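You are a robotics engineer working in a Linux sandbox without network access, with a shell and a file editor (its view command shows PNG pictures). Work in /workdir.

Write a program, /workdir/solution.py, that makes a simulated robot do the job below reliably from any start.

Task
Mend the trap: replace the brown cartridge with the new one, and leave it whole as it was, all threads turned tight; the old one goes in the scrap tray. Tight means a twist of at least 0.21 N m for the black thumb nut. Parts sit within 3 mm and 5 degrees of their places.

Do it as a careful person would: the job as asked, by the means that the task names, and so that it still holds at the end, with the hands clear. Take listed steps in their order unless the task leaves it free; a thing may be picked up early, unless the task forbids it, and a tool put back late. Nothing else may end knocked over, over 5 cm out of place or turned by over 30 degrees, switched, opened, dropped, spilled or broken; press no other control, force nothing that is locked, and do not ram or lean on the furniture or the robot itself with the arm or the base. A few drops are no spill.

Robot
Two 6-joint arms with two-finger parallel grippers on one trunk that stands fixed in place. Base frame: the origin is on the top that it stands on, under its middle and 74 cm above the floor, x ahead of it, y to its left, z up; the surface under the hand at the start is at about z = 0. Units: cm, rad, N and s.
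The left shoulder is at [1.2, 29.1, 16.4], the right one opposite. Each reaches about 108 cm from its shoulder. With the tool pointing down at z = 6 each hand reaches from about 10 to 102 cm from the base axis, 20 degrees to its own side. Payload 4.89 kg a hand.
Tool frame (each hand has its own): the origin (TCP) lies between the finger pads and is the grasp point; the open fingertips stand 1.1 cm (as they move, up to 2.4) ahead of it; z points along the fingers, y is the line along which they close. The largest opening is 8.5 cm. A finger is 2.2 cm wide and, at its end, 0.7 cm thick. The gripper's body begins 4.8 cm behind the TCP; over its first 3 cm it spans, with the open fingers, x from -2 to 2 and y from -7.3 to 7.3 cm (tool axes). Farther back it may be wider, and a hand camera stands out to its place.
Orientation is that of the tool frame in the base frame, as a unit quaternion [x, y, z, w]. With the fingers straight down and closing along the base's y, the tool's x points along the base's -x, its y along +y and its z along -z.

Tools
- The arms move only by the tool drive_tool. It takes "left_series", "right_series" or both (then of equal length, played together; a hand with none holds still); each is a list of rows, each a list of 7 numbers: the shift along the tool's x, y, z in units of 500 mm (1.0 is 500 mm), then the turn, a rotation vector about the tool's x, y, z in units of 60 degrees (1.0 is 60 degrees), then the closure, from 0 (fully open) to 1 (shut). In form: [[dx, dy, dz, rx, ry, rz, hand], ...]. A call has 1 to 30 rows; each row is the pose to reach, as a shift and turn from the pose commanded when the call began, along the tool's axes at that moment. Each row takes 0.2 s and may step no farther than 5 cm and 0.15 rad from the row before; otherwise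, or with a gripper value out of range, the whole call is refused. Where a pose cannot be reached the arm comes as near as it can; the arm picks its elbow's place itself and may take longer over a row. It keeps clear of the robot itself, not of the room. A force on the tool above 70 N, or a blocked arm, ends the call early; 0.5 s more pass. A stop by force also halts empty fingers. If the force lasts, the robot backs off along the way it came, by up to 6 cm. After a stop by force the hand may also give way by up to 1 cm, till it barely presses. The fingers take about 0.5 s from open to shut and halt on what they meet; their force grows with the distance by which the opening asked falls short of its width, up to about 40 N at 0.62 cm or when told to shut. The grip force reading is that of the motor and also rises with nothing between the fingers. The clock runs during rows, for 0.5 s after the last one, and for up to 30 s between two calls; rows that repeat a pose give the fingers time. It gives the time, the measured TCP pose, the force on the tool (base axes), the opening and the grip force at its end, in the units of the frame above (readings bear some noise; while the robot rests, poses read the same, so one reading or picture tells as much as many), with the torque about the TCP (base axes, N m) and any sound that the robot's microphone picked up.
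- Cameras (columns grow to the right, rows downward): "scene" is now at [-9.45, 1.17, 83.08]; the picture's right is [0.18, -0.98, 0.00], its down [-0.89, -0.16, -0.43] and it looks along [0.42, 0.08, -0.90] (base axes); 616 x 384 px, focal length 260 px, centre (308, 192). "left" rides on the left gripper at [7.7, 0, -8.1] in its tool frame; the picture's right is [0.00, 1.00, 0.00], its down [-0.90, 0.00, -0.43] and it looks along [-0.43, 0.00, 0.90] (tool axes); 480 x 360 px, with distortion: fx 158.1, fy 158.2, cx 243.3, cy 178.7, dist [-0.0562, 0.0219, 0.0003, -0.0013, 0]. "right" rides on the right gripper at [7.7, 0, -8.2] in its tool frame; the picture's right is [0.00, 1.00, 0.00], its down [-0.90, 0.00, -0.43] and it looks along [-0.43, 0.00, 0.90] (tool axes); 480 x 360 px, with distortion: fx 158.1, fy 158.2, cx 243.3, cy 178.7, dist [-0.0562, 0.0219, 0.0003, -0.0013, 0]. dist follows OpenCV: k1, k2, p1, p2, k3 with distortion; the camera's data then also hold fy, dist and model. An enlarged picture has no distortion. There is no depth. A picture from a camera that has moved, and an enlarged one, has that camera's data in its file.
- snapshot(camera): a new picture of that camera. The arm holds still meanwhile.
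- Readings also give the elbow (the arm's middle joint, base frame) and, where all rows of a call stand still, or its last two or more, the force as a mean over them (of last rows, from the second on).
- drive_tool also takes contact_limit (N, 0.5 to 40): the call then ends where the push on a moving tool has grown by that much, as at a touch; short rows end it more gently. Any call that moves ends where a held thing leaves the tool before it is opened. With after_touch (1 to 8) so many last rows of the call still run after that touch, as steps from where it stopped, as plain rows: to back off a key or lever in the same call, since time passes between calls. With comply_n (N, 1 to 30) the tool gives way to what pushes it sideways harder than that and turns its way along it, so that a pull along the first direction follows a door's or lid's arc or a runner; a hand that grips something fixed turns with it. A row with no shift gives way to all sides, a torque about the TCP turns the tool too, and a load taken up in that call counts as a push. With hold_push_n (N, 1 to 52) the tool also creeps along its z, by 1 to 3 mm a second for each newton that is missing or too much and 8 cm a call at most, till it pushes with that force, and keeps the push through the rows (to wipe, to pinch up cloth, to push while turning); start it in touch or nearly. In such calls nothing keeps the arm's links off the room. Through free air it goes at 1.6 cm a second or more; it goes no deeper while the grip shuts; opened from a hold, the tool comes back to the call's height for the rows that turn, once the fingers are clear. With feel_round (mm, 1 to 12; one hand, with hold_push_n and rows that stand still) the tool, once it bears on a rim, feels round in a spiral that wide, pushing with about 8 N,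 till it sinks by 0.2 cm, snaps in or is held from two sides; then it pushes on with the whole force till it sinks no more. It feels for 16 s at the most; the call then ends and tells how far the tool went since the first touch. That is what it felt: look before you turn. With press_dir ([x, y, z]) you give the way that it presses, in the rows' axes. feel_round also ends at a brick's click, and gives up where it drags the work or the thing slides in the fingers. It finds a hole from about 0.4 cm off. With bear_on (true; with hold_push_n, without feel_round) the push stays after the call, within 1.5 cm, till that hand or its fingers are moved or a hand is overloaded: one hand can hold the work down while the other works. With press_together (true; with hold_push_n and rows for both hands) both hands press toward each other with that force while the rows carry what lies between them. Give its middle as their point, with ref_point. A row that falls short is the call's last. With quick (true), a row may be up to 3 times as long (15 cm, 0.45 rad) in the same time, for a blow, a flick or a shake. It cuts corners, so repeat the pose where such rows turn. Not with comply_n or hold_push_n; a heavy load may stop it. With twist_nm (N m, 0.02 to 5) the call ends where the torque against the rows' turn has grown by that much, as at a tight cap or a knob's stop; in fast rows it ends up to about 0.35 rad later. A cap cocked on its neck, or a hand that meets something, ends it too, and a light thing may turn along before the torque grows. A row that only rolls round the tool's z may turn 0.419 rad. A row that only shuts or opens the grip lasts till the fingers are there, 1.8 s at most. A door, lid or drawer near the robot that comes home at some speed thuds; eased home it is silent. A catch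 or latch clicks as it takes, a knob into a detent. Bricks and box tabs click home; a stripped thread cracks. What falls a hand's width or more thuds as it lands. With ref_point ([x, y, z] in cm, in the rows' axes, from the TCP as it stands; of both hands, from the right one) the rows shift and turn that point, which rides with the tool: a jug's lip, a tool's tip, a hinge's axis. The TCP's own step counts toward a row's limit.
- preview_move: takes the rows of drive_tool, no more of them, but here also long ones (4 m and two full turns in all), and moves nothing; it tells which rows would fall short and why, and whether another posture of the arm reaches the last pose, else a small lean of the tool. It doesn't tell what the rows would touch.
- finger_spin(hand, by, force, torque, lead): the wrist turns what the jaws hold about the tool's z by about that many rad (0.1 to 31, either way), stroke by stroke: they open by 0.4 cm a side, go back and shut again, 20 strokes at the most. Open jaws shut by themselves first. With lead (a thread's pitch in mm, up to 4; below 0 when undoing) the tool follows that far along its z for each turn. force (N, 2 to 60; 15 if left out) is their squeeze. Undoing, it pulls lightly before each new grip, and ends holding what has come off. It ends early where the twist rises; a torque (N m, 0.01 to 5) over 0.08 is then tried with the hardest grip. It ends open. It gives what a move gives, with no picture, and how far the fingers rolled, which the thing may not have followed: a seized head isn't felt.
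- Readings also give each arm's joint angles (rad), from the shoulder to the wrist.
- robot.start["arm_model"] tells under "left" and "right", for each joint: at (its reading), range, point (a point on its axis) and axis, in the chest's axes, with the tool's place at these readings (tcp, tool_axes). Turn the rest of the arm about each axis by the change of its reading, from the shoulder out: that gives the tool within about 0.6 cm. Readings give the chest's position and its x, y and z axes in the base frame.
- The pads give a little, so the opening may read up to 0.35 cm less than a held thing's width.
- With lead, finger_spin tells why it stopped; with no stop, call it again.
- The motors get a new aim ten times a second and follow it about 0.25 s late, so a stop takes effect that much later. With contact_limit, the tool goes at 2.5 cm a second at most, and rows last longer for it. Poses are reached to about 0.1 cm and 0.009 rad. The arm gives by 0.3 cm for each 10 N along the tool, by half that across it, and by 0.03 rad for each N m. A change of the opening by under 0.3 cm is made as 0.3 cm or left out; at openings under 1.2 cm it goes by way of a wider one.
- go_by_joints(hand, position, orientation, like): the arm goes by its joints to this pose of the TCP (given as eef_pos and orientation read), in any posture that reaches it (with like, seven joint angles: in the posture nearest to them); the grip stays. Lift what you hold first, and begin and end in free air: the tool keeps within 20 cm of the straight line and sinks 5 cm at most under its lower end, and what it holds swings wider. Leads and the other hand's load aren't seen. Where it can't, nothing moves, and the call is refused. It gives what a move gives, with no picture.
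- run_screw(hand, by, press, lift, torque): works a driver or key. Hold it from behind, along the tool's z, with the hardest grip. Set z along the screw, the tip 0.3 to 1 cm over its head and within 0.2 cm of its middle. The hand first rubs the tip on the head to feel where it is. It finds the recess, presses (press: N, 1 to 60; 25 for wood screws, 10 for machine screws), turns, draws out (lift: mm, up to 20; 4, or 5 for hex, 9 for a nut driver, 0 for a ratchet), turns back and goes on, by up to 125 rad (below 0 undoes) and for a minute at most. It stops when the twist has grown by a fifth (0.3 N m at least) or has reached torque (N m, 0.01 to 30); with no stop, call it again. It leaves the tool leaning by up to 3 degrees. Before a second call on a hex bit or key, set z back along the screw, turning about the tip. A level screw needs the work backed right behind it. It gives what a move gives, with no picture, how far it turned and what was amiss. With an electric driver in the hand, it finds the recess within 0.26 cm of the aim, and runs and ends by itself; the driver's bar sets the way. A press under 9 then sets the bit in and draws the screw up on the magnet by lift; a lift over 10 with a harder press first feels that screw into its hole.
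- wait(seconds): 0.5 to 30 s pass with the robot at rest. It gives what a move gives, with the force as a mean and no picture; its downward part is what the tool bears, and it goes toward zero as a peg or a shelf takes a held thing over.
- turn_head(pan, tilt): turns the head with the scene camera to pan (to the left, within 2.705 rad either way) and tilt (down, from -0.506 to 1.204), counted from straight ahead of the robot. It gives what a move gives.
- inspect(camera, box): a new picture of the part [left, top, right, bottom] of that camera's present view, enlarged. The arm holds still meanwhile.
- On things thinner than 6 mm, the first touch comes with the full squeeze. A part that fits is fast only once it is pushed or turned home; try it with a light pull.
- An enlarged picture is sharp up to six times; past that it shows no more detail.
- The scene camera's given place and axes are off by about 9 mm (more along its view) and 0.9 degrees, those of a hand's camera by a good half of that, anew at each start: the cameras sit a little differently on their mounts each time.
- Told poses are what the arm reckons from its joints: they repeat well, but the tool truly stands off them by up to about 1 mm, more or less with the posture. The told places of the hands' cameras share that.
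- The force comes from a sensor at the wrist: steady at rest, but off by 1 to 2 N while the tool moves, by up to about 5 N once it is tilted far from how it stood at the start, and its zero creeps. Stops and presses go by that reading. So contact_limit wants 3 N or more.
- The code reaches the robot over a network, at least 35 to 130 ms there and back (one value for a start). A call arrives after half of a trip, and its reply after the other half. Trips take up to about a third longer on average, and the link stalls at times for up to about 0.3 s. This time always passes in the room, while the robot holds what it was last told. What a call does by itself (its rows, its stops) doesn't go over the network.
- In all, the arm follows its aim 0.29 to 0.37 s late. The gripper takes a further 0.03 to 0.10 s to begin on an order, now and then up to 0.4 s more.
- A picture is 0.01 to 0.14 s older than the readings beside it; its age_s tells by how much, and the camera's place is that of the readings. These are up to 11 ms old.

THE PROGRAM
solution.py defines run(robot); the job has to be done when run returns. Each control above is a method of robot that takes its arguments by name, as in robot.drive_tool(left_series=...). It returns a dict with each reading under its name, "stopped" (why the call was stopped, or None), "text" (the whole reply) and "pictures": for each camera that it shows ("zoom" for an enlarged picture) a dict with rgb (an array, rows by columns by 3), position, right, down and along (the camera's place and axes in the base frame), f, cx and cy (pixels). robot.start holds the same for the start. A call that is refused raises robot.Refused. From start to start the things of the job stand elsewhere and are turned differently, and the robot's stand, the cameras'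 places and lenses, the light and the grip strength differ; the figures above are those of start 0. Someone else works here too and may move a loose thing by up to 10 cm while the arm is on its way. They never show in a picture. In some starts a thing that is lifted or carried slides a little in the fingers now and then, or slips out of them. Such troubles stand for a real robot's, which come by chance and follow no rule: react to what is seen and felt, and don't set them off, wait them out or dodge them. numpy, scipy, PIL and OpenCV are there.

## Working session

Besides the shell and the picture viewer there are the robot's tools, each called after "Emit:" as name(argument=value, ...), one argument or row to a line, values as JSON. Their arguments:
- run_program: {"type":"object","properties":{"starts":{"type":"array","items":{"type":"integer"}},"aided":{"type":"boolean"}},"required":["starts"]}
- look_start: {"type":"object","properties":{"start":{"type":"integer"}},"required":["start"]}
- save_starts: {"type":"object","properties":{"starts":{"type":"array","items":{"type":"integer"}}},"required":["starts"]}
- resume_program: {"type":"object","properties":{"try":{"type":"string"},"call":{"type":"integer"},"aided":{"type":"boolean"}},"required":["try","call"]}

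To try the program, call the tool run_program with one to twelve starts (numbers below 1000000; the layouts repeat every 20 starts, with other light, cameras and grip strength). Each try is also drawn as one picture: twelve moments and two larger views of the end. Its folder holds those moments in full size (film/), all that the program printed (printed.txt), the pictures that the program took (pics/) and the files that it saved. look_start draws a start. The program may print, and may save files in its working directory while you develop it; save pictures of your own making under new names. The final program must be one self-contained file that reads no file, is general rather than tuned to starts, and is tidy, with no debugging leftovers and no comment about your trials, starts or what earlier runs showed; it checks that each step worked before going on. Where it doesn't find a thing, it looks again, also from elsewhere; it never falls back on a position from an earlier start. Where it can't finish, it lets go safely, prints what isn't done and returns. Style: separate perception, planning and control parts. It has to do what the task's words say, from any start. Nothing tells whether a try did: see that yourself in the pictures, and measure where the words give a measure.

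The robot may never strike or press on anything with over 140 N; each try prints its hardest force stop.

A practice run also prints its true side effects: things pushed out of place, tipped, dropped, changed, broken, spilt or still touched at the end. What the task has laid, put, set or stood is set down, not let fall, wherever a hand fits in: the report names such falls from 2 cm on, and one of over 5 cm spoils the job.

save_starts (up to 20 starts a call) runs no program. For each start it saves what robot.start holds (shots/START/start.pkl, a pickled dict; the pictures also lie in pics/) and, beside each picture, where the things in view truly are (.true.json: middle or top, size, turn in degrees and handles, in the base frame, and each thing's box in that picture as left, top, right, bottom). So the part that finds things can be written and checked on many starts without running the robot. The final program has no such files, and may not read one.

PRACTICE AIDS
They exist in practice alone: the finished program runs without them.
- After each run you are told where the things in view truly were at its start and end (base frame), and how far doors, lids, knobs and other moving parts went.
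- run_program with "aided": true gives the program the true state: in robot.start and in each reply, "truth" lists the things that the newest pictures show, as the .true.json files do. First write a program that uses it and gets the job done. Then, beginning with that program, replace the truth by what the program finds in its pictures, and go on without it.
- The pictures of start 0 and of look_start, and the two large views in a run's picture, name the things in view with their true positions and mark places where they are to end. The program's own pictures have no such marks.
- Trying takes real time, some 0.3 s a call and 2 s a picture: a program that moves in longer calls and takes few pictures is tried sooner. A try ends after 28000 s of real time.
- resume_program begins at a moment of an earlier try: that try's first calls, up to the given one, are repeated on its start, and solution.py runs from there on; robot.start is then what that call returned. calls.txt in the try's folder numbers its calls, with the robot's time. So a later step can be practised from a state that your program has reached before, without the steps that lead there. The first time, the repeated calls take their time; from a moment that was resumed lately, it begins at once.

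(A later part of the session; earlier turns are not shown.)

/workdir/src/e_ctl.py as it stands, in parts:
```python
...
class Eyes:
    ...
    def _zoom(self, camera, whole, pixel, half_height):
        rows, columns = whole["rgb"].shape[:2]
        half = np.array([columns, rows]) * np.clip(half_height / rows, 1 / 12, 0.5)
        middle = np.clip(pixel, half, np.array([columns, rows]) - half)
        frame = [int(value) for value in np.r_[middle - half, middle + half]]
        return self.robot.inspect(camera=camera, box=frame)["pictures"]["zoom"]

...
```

```bash
cd /workdir && cat src/e_ctl.py; sed -n 290,372p runs/033_start86/calls.txt | tr '\n' ';'
```

```text
# ======================================================================================
# Control
# ======================================================================================

STROKE = 2.8         # the wrist rolls this far to either side of its middle
SHORT_STROKE = 2.4   # a turn that leaves half a turn of that range for choosing the grip
GIVE = 0.03          # cm that the arm gives along the tool for each newton


class Setback(Exception):
    """A step did not work; it may be tried again."""


class Slipped(Setback):
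    """The held part has left the fingers."""


class Hand:
    """One arm and its gripper, moved to poses given by position, yaw and lean."""

    def __init__(self, robot, side):
        self.robot, self.side = robot, side
        self.held_width = None
        self.note(robot.start)
        self.closure = float(np.clip(1 - self.width / FULL_OPENING, 0, 1))
        self.resync(0.0)

    def note(self, reply):
        side = self.side
        self.position = np.array(reply[f"{side}_eef_pos"], float)
        self.axes = Rotation.from_quat(reply[f"{side}_orientation"]).as_matrix()
        self.width = reply[f"{side}_width"]
        self.force = np.array(reply.get(f"{side}_mean force", reply[f"{side}_contact_force"]), float)
        self.twist = reply[f"{side}_torque"][2]
        self.wrist = reply[f"{side}_joint angles"][-1]
        return reply

    def resync(self, near_yaw):
        """Take the measured pose for the commanded one, as after a stop."""
        self.aim, self.aim_axes = self.position.copy(), self.axes
        self.yaw = near_yaw + wrap(heading(self.axes[:, 1]) - np.pi / 2 - near_yaw)
        lean = np.arcsin(-self.axes[:, 2] @ spin(self.yaw)[:, 0])
        self.lean = float(lean) if abs(lean) > 0.05 else 0.0

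    def _series(self, rows):
        return {f"{self.side}_series": [[*map(float, np.r_[shift / 50, turn / np.radians(60)]), self.closure]
                                        for shift, turn in rows]}

    def _drive(self, rows, **guards):
        return self.note(self.robot.drive_tool(**self._series(rows), **guards)).get("stopped")

    def _check_hold(self):
        if self.held_width and self.width < 0.5 * self.held_width:
            self.held_width = None
            raise Slipped("the part slipped out of the fingers")

    def _row(self, pose):
        """The shift and turn from the commanded pose to this one, going the way the yaw goes."""
        turn = Rotation.from_matrix(self.aim_axes.T @ tool_axes(*pose[3:])).as_rotvec()
        if abs(pose[3] - self.yaw) > 2 and (turn @ self.aim_axes[2]) * (pose[3] - self.yaw) < 0:
            turn = turn * (1 - 2 * np.pi / np.linalg.norm(turn))
        return (pose[:3] - self.aim) @ self.aim_axes, turn

    @staticmethod
    def _way(start, end, step, turn):
        count = max(1, int(np.ceil(max(np.linalg.norm(end[:3] - start[:3]) / step,
                                       np.linalg.norm(end[3:] - start[3:]) / turn))))
        return list(np.linspace(start, end, count + 1)[1:])

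    def glide(self, position=None, yaw=None, lean=None, step=4.0, rest=1, **guards):
        """Move straight to a pose. Returns why the move was stopped, if it was."""
        start = np.r_[self.aim, self.yaw, self.lean]
        end = np.r_[self.aim if position is None else position,
                    self.yaw if yaw is None else yaw, self.lean if lean is None else lean]
        way = self._way(start, end, step, 0.135) + [end] * rest
        stopped = None
        while way and not stopped:
            poses, way, before = way[:30], way[30:], self.yaw
            stopped = self._drive([self._row(pose) for pose in poses], **guards)
            self.aim, (self.yaw, self.lean) = poses[-1][:3], poses[-1][3:]
            self.aim_axes = tool_axes(self.yaw, self.lean)
            if stopped or "hold_push_n" in guards:
                self.resync((before + self.yaw) / 2)
            self._check_hold()
        return stopped

    def move(self, position=None, yaw=None, lean=None, step=4.0):
        """Move through free air."""
        rolling = position is None and lean is None and not self.lean
        position, yaw = self.aim if position is None else position, self.yaw if yaw is None else yaw
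        stopped = self.roll(yaw) if rolling else self.glide(position, yaw, lean, step)
        if not stopped and self._miss() > 0.2:
            self.resync(self.yaw)
            stopped = self.glide(position, yaw, lean, step)
        if stopped or self._miss() > 0.6:
            self.resync(self.yaw)
            raise Setback(f"the arm did not get where it should ({stopped or 'out of reach'})")

    def _miss(self):
        """How far the tool, or a point 10 cm from it, is from where it was sent."""
        askew = Rotation.from_matrix(self.axes.T @ self.aim_axes).magnitude()
        return max(np.linalg.norm(self.position - self.aim), 10 * askew)

    def settle(self):
        """Take out what the arm's friction has left between the aim and the measured place."""
        aim = self.aim
        if apart(self.position, aim) > 0.08:
            self.glide(aim + 0.6 * at(aim - self.position, 0))
            self.aim = aim

    def lower(self, z, limit=4.0, slow=2.5):
        """Go straight down to a height, the last part slowly. Returns whether it touched first."""
        if self.aim[2] > z + slow + 0.5 and self.glide(at(self.aim, z + slow), step=0.5, rest=0,
                                                       contact_limit=limit):
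            return True
        return bool(self.glide(at(self.aim, z), step=0.25, contact_limit=limit))

    def roll(self, yaw, pitch=0.0, step=0.41, rest=1, **guards):
        """Turn about the upright tool's axis, rising by a thread's pitch for each turn."""
        start, count = self.yaw, max(1, int(np.ceil(abs(yaw - self.yaw) / step)))
        turns = np.r_[np.linspace(0, yaw - start, count + 1)[1:], [yaw - start] * rest]
        stopped = self._drive([(-UP * turn * pitch / (2 * np.pi), -UP * turn) for turn in turns], **guards)
        self.aim = self.aim + UP * turns[-1] * pitch / (2 * np.pi)
        self.aim_axes, self.yaw = self.aim_axes @ spin(-turns[-1]), yaw
        if stopped:
            self.rest()
            self.resync((start + yaw) / 2)
        self._check_hold()
        return stopped

    def rest(self):
        """Stand still for a moment, so that the arm and the fingers catch up."""
        return self._drive([(np.zeros(3), np.zeros(3))] * 3)

    def roll_range(self):
        """The least and the greatest yaw for a stroke of the wrist where the hand now is."""
        middle = self.yaw + self.wrist
        return middle - STROKE, middle + STROKE

    def jaws(self, opening):
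        self.held_width = None
        self.closure = float(np.clip(1 - opening / FULL_OPENING, 0, 1))
        if self.rest():
            self.resync(self.yaw)

    def grip(self, width):
        """Shut the fingers. Returns whether they hold something of that width; the pads give a little."""
        self.jaws(0)
        if -0.35 <= self.width - width <= 0.18:
            self.held_width = width
        return self.held_width is not None

    def pull(self, shift):
        """The force with which the held part resists a small shift; the hand then goes back."""
        start = self.aim
        self.glide(rest=2)
        place, force, way = self.position, self.force, shift / np.linalg.norm(shift)
        self.glide(start + shift, step=0.15, rest=2)
        felt = (force - self.force) @ way
        shortfall = (shift - (self.position - place)) @ way
        self.glide(start)
        return (felt + shortfall / GIVE) / 2

    def feel_in(self):
        """Feel round under a light push until the held part sinks in or is held from two sides."""
        self.glide(rest=2, hold_push_n=10, feel_round=4)

    def reaches(self, poses):
        """Whether the arm can go through these (position, yaw, lean) in turn."""
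        start, rows = np.r_[self.aim, self.yaw, self.lean], []
        for position, yaw, lean in poses:
            end = np.r_[position, yaw, lean]
            rows += [self._row(pose) for pose in self._way(start, end, 15.0, 1.0)]
            start = end
        return "every row is in reach" in self.robot.preview_move(**self._series(rows[:30]))["text"]


class Eyes:
    """Takes enlarged pictures of a place with the hand's camera or the scene camera."""

    def __init__(self, robot, hand):
        self.robot, self.hand = robot, hand
        self.hand_mount, self.scene_mount = np.zeros(6), np.zeros(6)
        start = robot.start["pictures"][hand.side]
        self._lens = start
        self._eye = (np.array(start["position"]) - hand.position) @ hand.axes
        self._axes = np.array([start[key] for key in ("right", "down", "along")]) @ hand.axes
        self._scene = robot.start["pictures"]["scene"]

    def turn_head(self, pan, tilt):
        self.hand.note(self.robot.turn_head(pan=pan, tilt=tilt))
        self._scene = self.robot.snapshot(camera="scene")["pictures"]["scene"]

    def _zoom(self, camera, whole, pixel, half_height):
        rows, columns = whole["rgb"].shape[:2]
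        half = np.array([columns, rows]) * np.clip(half_height / rows, 1 / 12, 0.5)
        middle = np.clip(pixel, half, np.array([columns, rows]) - half)
        frame = [int(value) for value in np.r_[middle - half, middle + half]]
        return self.robot.inspect(camera=camera, box=frame)["pictures"]["zoom"]

    def from_hand(self, point, reach):
        hand, lens = self.hand, self._lens
        local = self._axes @ ((point - hand.position) @ hand.axes - self._eye)
        depth = max(local[2], 1.0)
        pixel = lens["f"] * local[:2] / depth + (lens["cx"], lens["cy"])
        picture = self._zoom(hand.side, lens, pixel, lens["f"] * reach / depth)
        return View(picture, self.hand_mount, finger_solids(hand.position, hand.axes, hand.width))

    def from_head(self, point, reach):
        whole = View(self._scene, self.scene_mount)
        picture = self._zoom("scene", self._scene, whole.project(point), whole.scale(point) * reach)
        return View(picture, self.scene_mount)
290 533.5 s inspect;291 534.8 s drive_tool;292 537.7 s drive_tool;293 538.8 s drive_tool;294 540.3 s drive_tool;295 542.6 s drive_tool;296 542.7 s preview_move;297 545.8 s drive_tool;298 547.2 s drive_tool;299 550.9 s drive_tool;300 552.0 s drive_tool;301 555.3 s drive_tool;302 556.9 s drive_tool;303 560.6 s drive_tool;304 561.7 s drive_tool;305 563.2 s drive_tool;306 564.3 s drive_tool;307 568.0 s drive_tool;308 569.3 s drive_tool;309 571.0 s drive_tool;310 572.1 s drive_tool;311 572.3 s preview_move;312 574.3 s drive_tool;313 575.8 s drive_tool;314 577.9 s drive_tool;315 579.3 s drive_tool;316 579.4 s inspect;317 585.8 s drive_tool;318 586.9 s drive_tool;319 586.9 s inspect;320 588.2 s drive_tool;321 591.1 s drive_tool;322 592.2 s drive_tool;323 593.7 s drive_tool;324 596.0 s drive_tool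;325 596.1 s preview_move;326 597.6 s drive_tool;327 598.9 s drive_tool;328 600.2 s drive_tool;329 601.5 s drive_tool;330 601.6 s preview_move;331 602.9 s drive_tool;332 604.8 s drive_tool;333 604.9 s inspect;334 606.2 s preview_move;335 607.8 s drive_tool;336 609.9 s drive_tool;337 611.5 s drive_tool;338 612.8 s drive_tool;339 612.9 s inspect;340 620.1 s drive_tool;341 621.2 s drive_tool;342 621.3 s inspect;343 622.8 s drive_tool;344 624.7 s drive_tool;345 624.8 s preview_move;346 626.1 s drive_tool;347 628.2 s drive_tool;348 629.9 s drive_tool;349 630.0 s inspect;350 631.4 s preview_move;351 632.7 s drive_tool;352 634.8 s drive_tool;353 636.6 s drive_tool;354 637.9 s drive_tool;355 638.0 s inspect;356 645.2 s drive_tool;357 646.3 s drive_tool;358 646.4 s inspect;359 647.8 s drive_tool;360 649.7 s drive_tool;361 649.8 s preview_move;362 651.1 s drive_tool;363 653.2 s drive_tool;364 655.1 s drive_tool;365 655.2 s inspect;366 656.5 s preview_move;367 657.8 s drive_tool;368 659.9 s drive_tool;369 661.8 s drive_tool;370 663.1 s drive_tool;371 663.2 s inspect;372 670.4 s drive_tool;
```

```bash
cd /workdir && ls runs/033_start86/pics | grep png | tr '\n' ' '; cat tmp/vw.py; cat src/c_parts.py
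```

```text
000_left.png 000_right.png 000_scene.png 006_scene.png 007_zoom.png 013_zoom.png 016_zoom.png 020_zoom.png 023_zoom.png 027_zoom.png 030_zoom.png 036_zoom.png 040_zoom.png 113_zoom.png 178_zoom.png 202_zoom.png 232_zoom.png 242_zoom.png 245_zoom.png 267_zoom.png 270_zoom.png 294_zoom.png 297_zoom.png 332_zoom.png 336_zoom.png 363_zoom.png 366_zoom.png 381_zoom.png 387_zoom.png 390_zoom.png 398_zoom.png 404_zoom.png 407_zoom.png 414_zoom.png 421_zoom.png 424_zoom.png 431_zoom.png 437_zoom.png 441_zoom.png 448_zoom.png 454_zoom.png 457_zoom.png 464_zoom.png 471_zoom.png 474_zoom.png 481_zoom.png 487_zoom.png 491_zoom.png import sys; sys.path.insert(0,'dev'); from lab import *
g=load(*ALL); d='runs/'+sys.argv[1]; a,b=int(sys.argv[2]),int(sys.argv[3]); name=sys.argv[4]; ims=[]
for r in shots(d,g):
    if a<=r['n']<=b:
        v=r['view'](); T=[t for t in r['truth'] if KEY.get(t['name'])==name]; im=show(v)
        for t in T:
            if t['centre'][2]<9 or len(T)==1: cv2.circle(im,tuple(int(x) for x in v.project(np.array(t['centre']))),int(4*v.scale(np.array(t['centre']))),(0,255,0),1)
        label(im,str(r['n'])); ims.append(im)
sheet(ims[:12],4,w=480)


# ---- Loose parts ----------------------------------------------------------------------

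def ramp(value, low, high):
    return np.clip((value - low) / (high - low), 0, 1)


def circle(solid, radius, height, count):
    """Points round a cylinder's axis, at a height above its foot end."""
    a = np.linspace(0, 2 * np.pi, count, endpoint=False)
    return solid.to_base(np.c_[radius * np.cos(a), radius * np.sin(a), 0 * a + height - solid.half[2]])


def level_grid(reach, step):
    steps = np.arange(-reach, reach + step / 2, step)
    return np.array([(x, y, 0.0) for x in steps for y in steps])


def disc(radius):
    return cv2.getStructuringElement(cv2.MORPH_ELLIPSE, (2 * round(radius) + 1,) * 2)


def clue_maps(view, kind, scale, others):
    """Maps of the thinned edges' directions and of narrow blue lines, from blurred to sharp.
    The outlines of the other solids are no clues."""
    image = cv2.GaussianBlur(view.image, (0, 0), max(scale / 30, 0.3))
    if kind is NUT:     # its bright ribs would drown its outline
        image = cv2.morphologyEx(image, cv2.MORPH_OPEN, disc(0.2 * scale))
    steepness = edge_directions(image, 1.0) @ np.array([1, 1j])
    gradient = 2e4 * np.sqrt(steepness)
    crests = cv2.Canny(np.int16(gradient.real), np.int16(gradient.imag), 1, 1, L2gradient=True) > 0
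    faintest = (0.025 if kind in (HOOD, NEW) else 0.1) * min(1.0, np.sqrt(12 / scale))
    edges = edge_directions(image, faintest) * crests[..., None]
    blue = np.maximum(np.log((image[..., 2] + 12) / (image[..., 0] + 12)), -0.05)
    lines = ramp(cv2.morphologyEx(blue, cv2.MORPH_TOPHAT, disc(0.5 * scale)), 0.03, 0.12)
    seen, maps = view.open_to(view.eye) > view.cover(others, round(0.2 * scale), filled=False), []
    for blur in np.maximum(np.array([0.18, 0.1, 0.06]) * scale, 1.0):
        clues = np.float32(np.dstack([2.5 * blur * edges, lines]) * seen[..., None])
        clues = cv2.GaussianBlur(clues, (0, 0), blur)
        clues[..., :2] /= np.maximum(np.linalg.norm(clues[..., :2], axis=-1, keepdims=True), 1)
        maps.append(clues)
    return maps


def expected_clues(view, kind, solid, spacing):
    """The points at which a part gives clues, and the weights of the maps' values there."""
    bodies, runs = [solid.piece(*NUT_HEAD) if kind is NUT else solid], []
    if kind is BAR and solid.upright:
        bodies += [drum(BAR_HOLE, solid.top - 0.01, solid.top, solid.to_base(np.array([x, 0, 0])))
                   for x in (-STUD_OFFSET, STUD_OFFSET)]
    for body in bodies:
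        points, directions, on_outline = body.edges(view.eye, spacing * np.clip(body.half[0] / 2.5, 0.5, 1))
        keep = on_outline | (kind in (NEW, HOOD))
        runs.append((body.to_base(points[keep]), directions[keep] @ body.axes.T))
    points, directions = map(np.vstack, zip(*runs))
    u, v = (view.project(points + 0.01 * directions) - view.project(points)).T
    length = np.hypot(u, v) + 1e-9
    weights = np.c_[v * v - u * u, -2 * u * v, 0 * u] / length[:, None] / length.sum()
    if kind is not HOOD:
        return points, weights
    band = circle(solid, *HOOD_BAND, int(18 / spacing))
    return np.vstack([points, band]), np.vstack([0.7 * weights, np.tile([0, 0, 0.6 / len(band)], (len(band), 1))])


def best_shift(view, clues, kind, solid, shifts, spacing):
    """The part shifted to where it fits the clues best, as (fit, solid); by chance the fit is 0."""
    points, weights = expected_clues(view, kind, solid, spacing)
    values = view.sample(view.project(points + shifts[:, None]), clues, cv2.BORDER_CONSTANT)
    fits = np.einsum("spk,pk->s", values, weights)
    return fits.max(), solid.moved(shifts[fits.argmax()])


def fittest(options):
    return max(options, key=lambda option: option[0])


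def rough_poses(view, clues, kind, places, poses):
    """For each patch of the places and each rest pose, the best fitting place and yaw, best first."""
    patches = np.unique(np.round((places - places.mean(axis=0)) / 5), axis=0, return_inverse=True)[1].ravel()
    guesses = []
    for spots in (places[patches == patch] for patch in range(patches.max() + 1)):
        middle = spots.mean(axis=0)
        for pose in poses:
            yaws = [0.0] if pose.length_axis is None else np.radians(np.arange(0, 180, 15))
            guesses.append(fittest(best_shift(view, clues, kind, pose.moved(middle, yaw), spots - middle, 0.5)
                                   for yaw in yaws))
    return [solid for _, solid in sorted(guesses, key=lambda guess: -guess[0])]


def refined(view, maps, kind, solid):
    """The pose shifted and turned to fit ever sharper maps, as (fit, solid)."""
    for clues, step in zip(maps, (0.15, 0.07, 0.025)):
        yaws = [0.0] if solid.length_axis is None else 0.4 * step * np.arange(-2, 3)
        fit, solid = fittest(best_shift(view, clues, kind, solid.moved(yaw=yaw), level_grid(3 * step, step), 0.25)
                             for yaw in yaws)
    return fit, solid


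def colours_of(view, solid, mask):
    """The colours within the solid's outline, and those of a strip round it."""
    pad = max(2, round(0.2 * view.scale(solid.centre)))
    inner = cv2.erode(view.cover([solid], 0), np.ones((pad + 1, pad + 1))) & mask
    strip = (view.cover([solid], 3 * pad) - view.cover([solid], pad)) & mask
    return view.image[inner > 0], view.image[strip > 0]


def ribbing(view, solid):
    """How clearly a cartridge's ribs show: the share of the stripes on its side that has their pitch."""
    eye = (view.eye - solid.centre) @ solid.axes
    seen = np.arccos(min(solid.half[0] / np.hypot(eye[0], eye[1]), 0.999))
    a, z = np.meshgrid(np.arctan2(eye[1], eye[0]) + np.linspace(-0.7, 0.7, 60) * seen, np.linspace(-0.7, 0.7, 12))
    pixels = view.project(solid.to_base(np.stack([np.cos(a), np.sin(a), z], axis=-1) * solid.half))
    log = np.log(view.sample(pixels).mean(axis=-1) + 12)
    stripes = (log - ndimage.gaussian_filter1d(log, 4, axis=1)).mean(axis=0)
    return np.sqrt(2) * abs(np.mean(stripes * np.exp(1j * RIBS * a[0]))) / (stripes.std() + 0.002)


def bore_agrees(view, clues, solid):
    """How well the end of a cartridge that shows agrees with its pose: only the foot has a bore."""
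    eye = (view.eye - solid.centre) @ solid.axes
    if abs(eye[2]) - solid.half[2] < 0.12 * np.linalg.norm(eye):
        return 0.5
    height = solid.half[2] * (1 + np.sign(eye[2]))
    fit, mouth = best_shift(view, clues, NEW, solid.piece(BORE, height - 0.01, height), level_grid(0.3, 0.1), 0.25)
    within, beside = (view.sample(view.project(circle(mouth, radius, 0.0, 24))).mean(axis=-1)
                      for radius in (0.6 * BORE, 1.5 * BORE))
    bore = ramp(fit, 0.2, 0.5) * ramp(np.quantile(within, 0.3) / np.median(beside), 0.95, 0.85)
    return bore if eye[2] < 0 else 1 - bore


def brass_agrees(view, solid):
    """How well the brass in the picture agrees with a nut's pose: its collar is brass, its top black."""
    collar = view.cover([solid.piece(*NUT_COLLAR)], 0) > 0
    top = np.zeros_like(collar)
    if (view.eye - solid.centre) @ solid.axes[:, 2] > solid.half[2]:
        collar &= view.cover([solid.piece(*NUT_HEAD)], 0) == 0
        top = view.cover([solid.piece(0.95, 1.79, 1.8)], 0) > view.cover([solid.piece(0.5, 1.79, 1.8)], 0)
    red, _, blue = shares(view.image[collar | top])
    brass = ramp(red - blue, 0.06, 0.16)
    return np.where(collar[collar | top], brass, 1 - brass).sum() / max(len(brass), 1)


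def likeness(view, clues, kind, solid, mask):
    """How far, from 0 to 1, the colours and marks in the picture are those of a part in this pose."""
    inside, around = colours_of(view, solid.piece(*NUT_HEAD) if kind is NUT else solid, mask)
    if min(len(inside), len(around)) < 20:
        return 0.0
    red, _, blue = np.quantile(shares(inside), 0.5, axis=1)
    brightness = np.median(inside.mean(axis=1)) / np.median(around.mean(axis=1))
    if kind is BAR:
        return ramp(is_red(inside).mean() - is_red(around).mean(), 0.3, 0.7)
    if kind is OLD:
        return ramp(red - blue, 0.08, 0.15) * ramp(brightness, 0.95, 0.75)
    if kind is NUT:
        black = np.ptp(shares(inside), axis=0) < 0.12
        return (ramp(brightness, 0.9, 0.7) * ramp(black.mean(), 0.1, 0.3) * ramp(blue - red, 0.09, 0.05)
                * (0.5 + 0.5 * brass_agrees(view, solid)))
    if kind is HOOD:
        return ramp(brightness, 0.5, 0.7) * ramp(brightness, 1.7, 1.35)
    return (ramp(abs(red - blue), 0.16, 0.1) * ramp(brightness, 0.55, 0.8)
            * (0.5 + 0.5 * ramp(ribbing(view, solid), 0.3, 0.6)) * (0.8 + 0.2 * bore_agrees(view, clues, solid)))


def find_part(view, kind, places, poses, others):
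    """The best sighting, as (merit, solid), of a part that rests on one of these places in one of
    these poses, clear of the other solids."""
    sightings = [(0.0, None)]
    places = places[view.shows(view.project(places + kind.half[2] * UP), view.open_to(view.eye))]
    if len(places):
        maps = clue_maps(view, kind, view.scale(np.median(places, axis=0) + kind.half[2] * UP), others)
        guesses = (guess for guess in rough_poses(view, maps[0], kind, places, poses)
                   if not any(guess.runs_into(other) for other in others))
        for fit, solid in (refined(view, maps, kind, guess) for guess in islice(guesses, 24)):
            merit = fit * likeness(view, maps[1], kind, solid, view.open_to(solid.centre, others))
            sightings.append((merit * (1.0 if solid.upright else 0.8 if kind is HOOD else 0.9), solid))
    return fittest(sightings)


# ---- Everything else on the bench -----------------------------------------------------

def bare_bench(view, place, reach, known):
    """Points of the bench round a place, and which of them are bare: part of the one wide, smooth
    surface in the picture, or hidden by the known solids."""
    scale = 4
    points, colours, seen = view.from_above(place, reach, 0.0, scale)
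    log = cv2.GaussianBlur(np.log(colours + 12), (0, 0), 0.8)
    slope = np.sqrt((cv2.Sobel(log, -1, 1, 0) ** 2 + cv2.Sobel(log, -1, 0, 1) ** 2).mean(-1)) / 8
    hidden = seen & view.shows(view.project(points), view.cover(known, round(1.3 * view.scale(at(place, 0)))))
    rough = cv2.morphologyEx(np.uint8((slope > 0.028) & ~hidden), cv2.MORPH_CLOSE, np.ones((7, 7)))
    regions, _ = ndimage.label((rough == 0) & seen)
    bare = regions == 1 + np.bincount(regions.ravel(), minlength=2)[1:].argmax()
    return points, ~ndimage.binary_opening(~bare, np.ones((5, 5)))
```

```bash
cd /workdir && python3 - <<'E'
from PIL import Image, ImageDraw
names="332 336 363 366 381 387 390 398 404 407 414 491".split()
W=Image.new('RGB',(4*480,3*360))
for i,n in enumerate(names):
    im=Image.open(f'runs/033_start86/pics/{n}_zoom.png').convert('RGB').resize((480,360))
    ImageDraw.Draw(im).text((4,4),n,fill=(255,255,0))
    W.paste(im,((i%4)*480,(i//4)*360))
W.save('tmp/s86.png')
E
cat dev/build.sh; cat dev/lab.py | head -80; cat tmp/lg.py
```

```text
#!/bin/bash
# build.sh [spy|final] [extra files]
cd /workdir; m=$1; shift
cat src/a_model.py src/b_see.py src/c_parts.py src/d_plan.py src/e_ctl.py src/f_job.py > solution.py
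if [ "$m" != final ]; then cat dev/spy.py "$@" >> solution.py; fi
python3 -m py_compile solution.py && wc -l solution.py
import sys, json, glob, os, numpy as np, cv2
sys.path.insert(0,'/workdir/src')
def pic(f):
    f=f[:-4] if f.endswith('.png') else f
    p=json.load(open(f+'.json')); p['rgb']=cv2.imread(f+'.png')[:,:,::-1].copy(); return p
def load(*names):
    g={}
    for n in names: exec(compile(open(f'/workdir/src/{n}.py').read(),n,'exec'),g)
    return g
def sheet(ims,cols,out='/workdir/tmp/a.png',w=None):
    if not ims: return
    if w: ims=[cv2.resize(i,(w,int(round(i.shape[0]*w/i.shape[1]))),interpolation=cv2.INTER_AREA) for i in ims]
    H=max(i.shape[0] for i in ims); W=max(i.shape[1] for i in ims); o=[]
    for i in ims:
        c=np.zeros((H,W,3),np.uint8); c[:i.shape[0],:i.shape[1]]=i if i.ndim==3 else i[...,None]; o.append(c)
    while len(o)%cols: o.append(np.zeros_like(o[0]))
    cv2.imwrite(out,np.vstack([np.hstack(o[i:i+cols]) for i in range(0,len(o),cols)])[:,:,::-1])
def dots(im,uv,col,k=1):
    for p in np.reshape(uv,(-1,2)):
        if np.all(np.isfinite(p)) and np.abs(p).max()<5000: cv2.circle(im,(int(round((p[0]+.5)*k*16-8)),int(round((p[1]+.5)*k*16-8))),16,col,-1,cv2.LINE_AA,4)
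def label(im,s,y=14): cv2.putText(im,s,(3,y),0,0.45,(255,255,0),1,cv2.LINE_AA)
KEY={'black thumb nut':'NUT','red clamp bar':'BAR','clear trap hood':'HOOD','brown cartridge':'OLD','new cartridge':'NEW'}
def shots(d,g):
    """records of a spied run with their View"""
    fs=sorted(glob.glob(d+'/pics/*_zoom.png')); R=[json.loads(l) for l in open(d+'/pics.jsonl')]; fs=fs[len(fs)-len(R):]
    for f,r in zip(fs,R):
        r['file']=f
        r['view']=lambda r=r,f=f: g['View'](pic(f),np.array(r['mount']),g['finger_solids'](np.array(r['pos']),np.array(r['axes']),r['width']) if r['camera']!='scene' else ())
    return R
def show(v,k=1,gain=None):
    im=v.image*(gain or min(3,170/np.quantile(v.image,0.9))); im=np.clip(im,0,255).astype(np.uint8)
    return cv2.resize(im,None,fx=k,fy=k,interpolation=cv2.INTER_CUBIC) if k!=1 else im
ALL=('a_model','b_see','c_parts','d_plan','e_ctl','f_job')
import sys,re,ast
d,a,b=sys.argv[1],int(sys.argv[2]),int(sys.argv[3]); keep=sys.argv[4].split(',') if len(sys.argv)>4 else []; full=len(sys.argv)>5
n=0; prev=None; pv=0
for l in open(f'runs/{d}/log.txt'):
    l=l.rstrip(); m=re.match(r'  (\d+) ',l)
    if m: n=int(m[1])
    if not a<=n<=b: continue
    if ' inspect ' in l:
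        T=ast.literal_eval(l[l.index('['):]); l=l[:l.index('[')]+' '.join(f'{t[0]}{t[1]}y{t[2]:.0f}t{t[3]}' for t in T if t[0] in keep)
    elif ' preview ' in l:
        pv+=1
        if pv>2: continue
        l=l[:150]
    elif m:
        if not full and 'stopped' not in l: prev=l; continue
    if not ' preview ' in l and pv: 
        if pv>2: print(f'   ..{pv} previews')
        pv=0
    if l.startswith('# find') and not any(k in l for k in keep): continue
    l=re.sub(r"\[-1.83, .*3.4\]","ALL",l); l=re.sub(r"Solid\(.*","",l); l=re.sub(r"; the commanded.*","",l); l=re.sub(r" t=[\d.]+ drive","",l); l=re.sub(r"\(array\((.*)\), (.....).*\)",r"\1 \2",l)
    if prev and not full and l.startswith(('>','!')): print('   @',re.search(r'p=.*w=\S+',prev)[0]); prev=None
    print(l[:170])
```

View /workdir/tmp/s86.png

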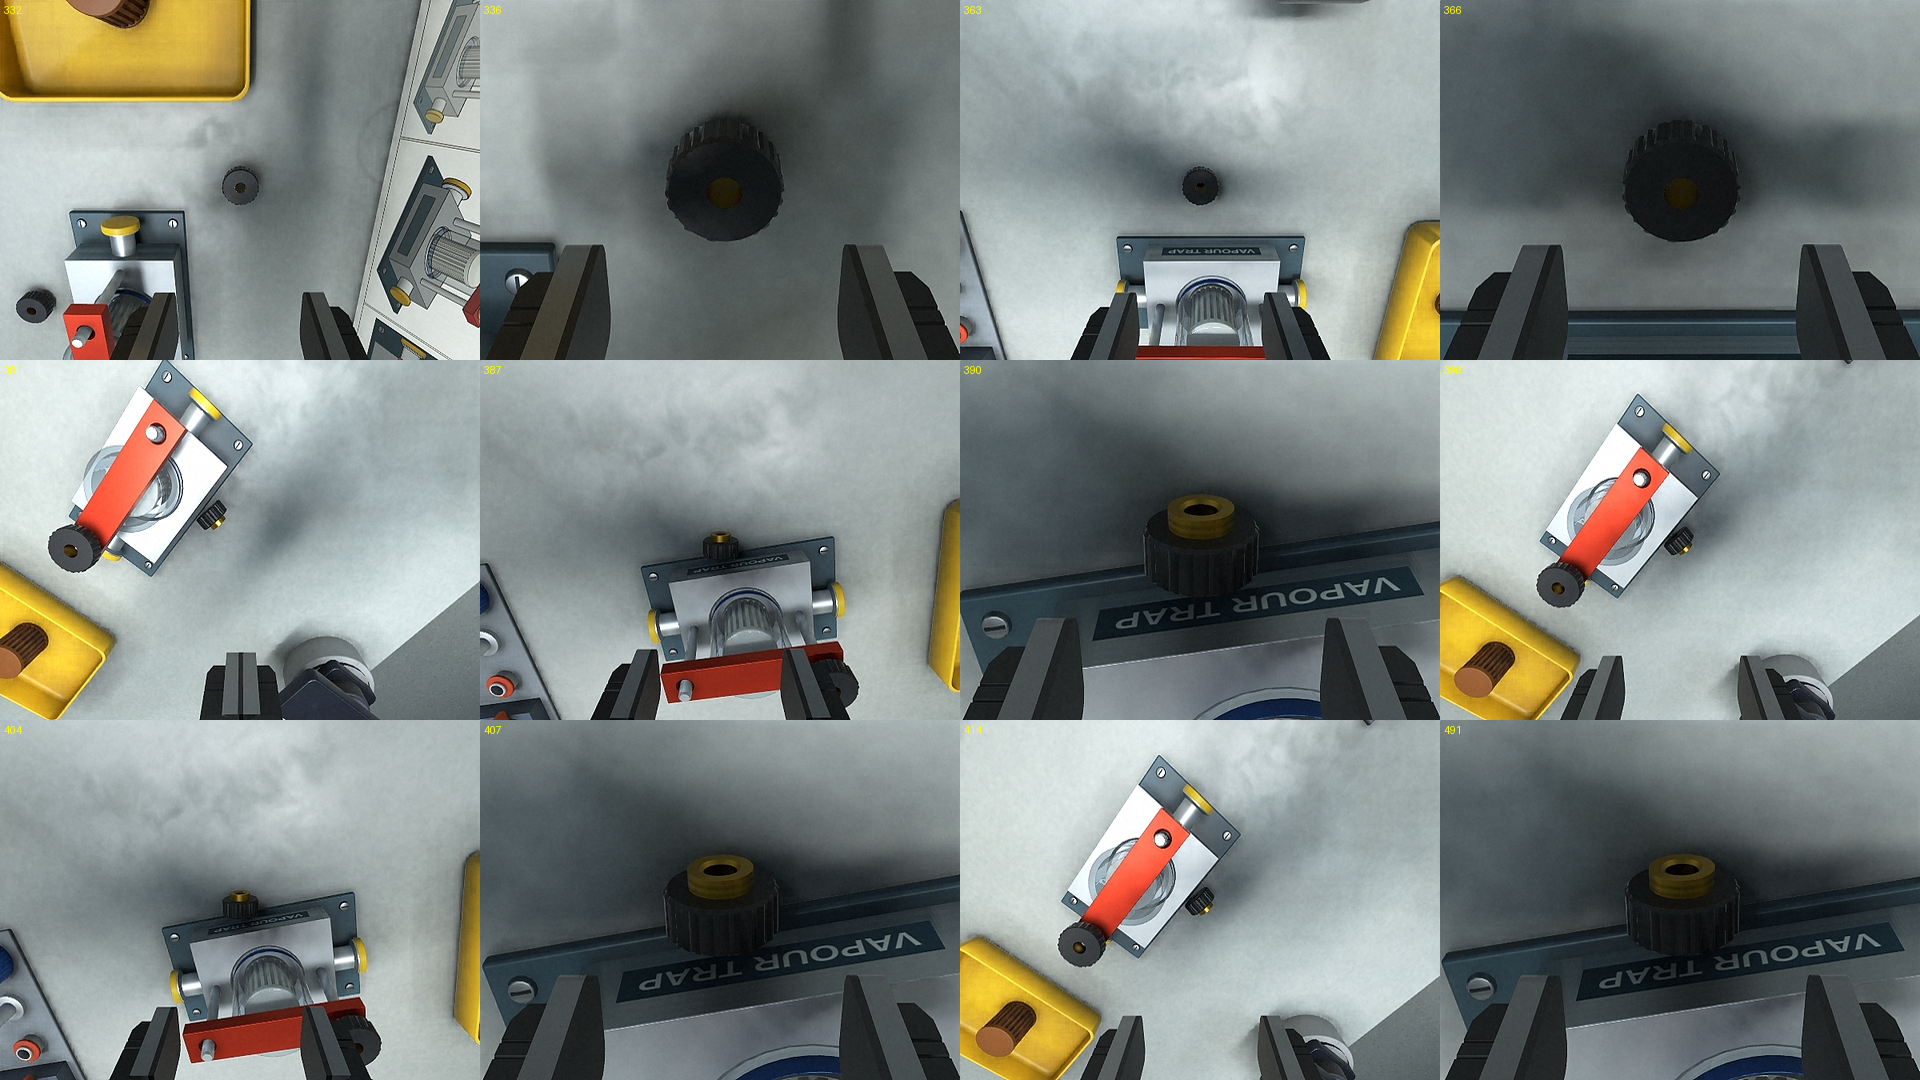

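```bash
cd /workdir && cat runs/033_start86/pics/390_zoom.json; echo; cat runs/033_start86/pics/000_right.json; echo; ls tmp/*.py dev/*.py | tr '\n' ' '; cat dev/spy.py | head -90
```

```text
{"position": [14.72, -4.84, 16.96], "right": [0.1584, 0.9874, 0.0023], "down": [0.8917, -0.1441, 0.429], "along": [0.4239, -0.066, -0.9033], "f": 689.2, "cx": 243.0, "cy": 171.2, "age_s": 0.025}
{"position": [42.71, -24.63, 47.1], "right": [-0.0001, 1.0, 0.0019], "down": [0.9029, -0.0008, 0.4298], "along": [0.4298, 0.0018, -0.9029], "f": 158.1, "cx": 243.3, "cy": 178.7, "fy": 158.2, "dist": [-0.0562, 0.0219, 0.0003, -0.0013, 0], "model": "radial", "age_s": 0.045}
dev/base.py dev/e1.py dev/e10.py dev/e11.py dev/e12.py dev/e13.py dev/e14.py dev/e15.py dev/e16.py dev/e2.py dev/e20.py dev/e3.py dev/e4.py dev/e5.py dev/e6.py dev/e7.py dev/e8.py dev/e9.py dev/e_head.py dev/e_head2.py dev/extra.py dev/lab.py dev/measure.py dev/slips.py dev/slips2.py dev/spy.py dev/sub.py dev/topple.py dev/zones.py tmp/dims.py tmp/e1.py tmp/e2.py tmp/e3.py tmp/f1.py tmp/f2.py tmp/f3.py tmp/f4.py tmp/f5.py tmp/f6.py tmp/fd.py tmp/flats.py tmp/gr.py tmp/hoodv.py tmp/lg.py tmp/lyv.py tmp/mont.py tmp/moves.py tmp/park.py tmp/park2.py tmp/park3.py tmp/planv.py tmp/room.py tmp/roomv.py tmp/sheet.py tmp/sl.py tmp/sol_015.py tmp/t1.py tmp/t2.py tmp/t3.py tmp/t4.py tmp/t5.py tmp/t6.py tmp/tq.py tmp/tq2.py tmp/unused.py tmp/vw.py 

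# ---------------- development only ----------------
import json as _json, traceback as _tb, time as _time
_log = open('log.txt', 'w'); _pics = open('pics.jsonl', 'w')
def _say(*a): print(*a, file=_log, flush=True)
_NAMES = {'black thumb nut': 'nut', 'red clamp bar': 'bar', 'clear trap hood': 'hood', 'brown cartridge': 'old', 'new cartridge': 'new', 'scrap tray': 'tray'}
class _Spy:
    def __init__(s, robot): s.r = robot; s.start = robot.start; s.Refused = robot.Refused; s.n = 0; s.truth = []; s.t = 0; s.job = None
    def __getattr__(s, name):
        f = getattr(s.r, name)
        def call(**kw):
            r = f(**kw); s.n += 1; s.t = r.get('time', s.t)
            rows = kw.get('right_series'); g = {k: v for k, v in kw.items() if not k.endswith('series')}
            extra = [l for l in r['text'].split('\n') if not l.startswith(('left', 'right', 'chest', 'head', 'time'))]
            if name == 'inspect':
                s.truth = [x for x in r.get('truth', []) if x['name'] in _NAMES and 'centre' in x]
                z = r['pictures']['zoom']; h = s.job.hand; e = s.job.eyes
                _pics.write(_json.dumps(dict(n=s.n, camera=kw['camera'], eye=list(z['position']), f=z['f'], cx=z['cx'], truth=s.truth, pos=h.position.tolist(), axes=h.axes.tolist(), width=h.width,
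                    mount=(e.scene_mount if kw['camera'] == 'scene' else e.hand_mount).tolist(), trap=s.job.trap and [*s.job.trap.place[:2], s.job.trap.yaw]), default=float) + '\n'); _pics.flush()
                _say(f'  {s.n} inspect', kw['camera'], [(_NAMES[x['name']], x['centre'], x['yaw'], x['tilt']) for x in s.truth])
            elif name == 'preview_move':
                if 'every row' not in r['text']: _say(f'  {s.n} preview', r['text'][:150])
            elif kw.get('left_series'):
                _say(f'  {s.n} t={s.t} LEFT {len(kw["left_series"])} {g or ""} p={r["left_eef_pos"]} w={r["left_width"]} F={r["left_contact_force"]}', str(extra)[:330] if extra else '')
            elif 'right_eef_pos' in r:
                _say(f'  {s.n} t={s.t} {name[:5]} {len(rows) if rows else ""} {g or ""} p={r["right_eef_pos"]} j7={r["right_joint angles"][6]:.2f} w={r["right_width"]} F={r.get("right_mean force", r["right_contact_force"])} Tz={r["right_torque"][2]}', str(extra)[:330] if extra else '')
            return r
        return call
def _trace(cls, names, result=False):
    for n in names:
        def w(f=getattr(cls, n), n=n):
            def g(self, *a, **k):
                show = lambda x: x.kind.name if isinstance(x, Part) else np.round(x, 2).tolist() if isinstance(x, (np.ndarray, float)) else '' if isinstance(x, (View, Solid)) or isinstance(x, list) and len(x) > 3 else f'{np.round(x.position, 1).tolist()} {x.yaw:.2f} w{x.opening:.1f} r{x.rank}' if isinstance(x, Grip) else str(x)[:80]
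                if not result: _say(f'> {n}', *[show(x) for x in a])
                r = f(self, *a, **k)
                if result: _say(f'= {n}', *[show(x) for x in a], '->', show(r))
                return r
            return g
        setattr(cls, n, w())
_trace(Job, ['lay_aside', 'scrap', 'fit', 'fetch', 'set_down', 'insert', 'start_nut', 'run_down', 'snug', 'back_off', 'draw_up', 'level', 'fasten', 'check', 'search', 'feel_for', 'recover', 'pick', 'grip_aslant', 'knock_flat', 'release', 'unscrew', 'lift_off', 'turn_nut', 'let_go', 'refresh', 'take_upright'])
_sinit = Exception.__init__
def _sb(self, msg): _sinit(self, msg); _say('! SETBACK', msg); _setbacks.append(f'{_spy.n}:{msg}')
Setback.__init__ = _sb; _setbacks = []
_trace(Job, ['height_at', 'measure_trap', 'choose', 'parking_spot', 'strain'], True); _trace(Hand, ['pull'], True)
_find, _cal, _run, _init = find_part, calibrate, run, Job.__init__
_KEY = {NUT: 'nut', BAR: 'bar', HOOD: 'hood', OLD: 'old', NEW: 'new'}
def find_part(view, kind, places, *a):
    t0 = _time.process_time(); q, s = _find(view, kind, places, *a); d = ''
    if s is not None:
        T = sorted([x for x in _spy.truth if _NAMES[x['name']] == _KEY[kind]], key=lambda x: apart(x['centre'], s.centre))
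        d = f"{np.round(s.centre, 2).tolist()} z{np.round(s.axes[:, 2], 2).tolist()}" + (f" err {apart(T[0]['centre'], s.centre):.2f} tilt {T[0]['tilt']}" if T else '')
    _say('# find', kind.name, len(places), round(float(q), 2), d, f'{_time.process_time() - t0:.1f}s')
    return q, s
def calibrate(views, *a):
    r = _cal(views, *a); _say('# cal', len(views), np.round(r[0], 3).tolist(), np.round(r[1].place[:2], 2).tolist(), round(r[1].yaw, 3), round(r[2], 2)); return r
def _init2(self, robot): _spy.job = self; _init(self, robot)
Job.__init__ = _init2
def run(robot):
    global _spy
    _spy = _Spy(robot)
    try:
        _run(_spy)
        if _setbacks: print(_setbacks[:6])
    except Exception as e:
        _say(_tb.format_exc()); print('EXC', repr(e)[:200])
        try:
            h = _spy.job.hand; _spy.inspect(camera='right', box=[0, 0, 480, 360]); h.jaws(h.width + 1.4); h.move(at(h.aim, 25)); _spy.inspect(camera='right', box=[0, 0, 480, 360]); h.move(at(h.aim, 36)); h.move(RIGHT_ASIDE); _spy.job.eyes.from_head(WORKPLACE, 28)
        except Exception as e: _say(_tb.format_exc())
```

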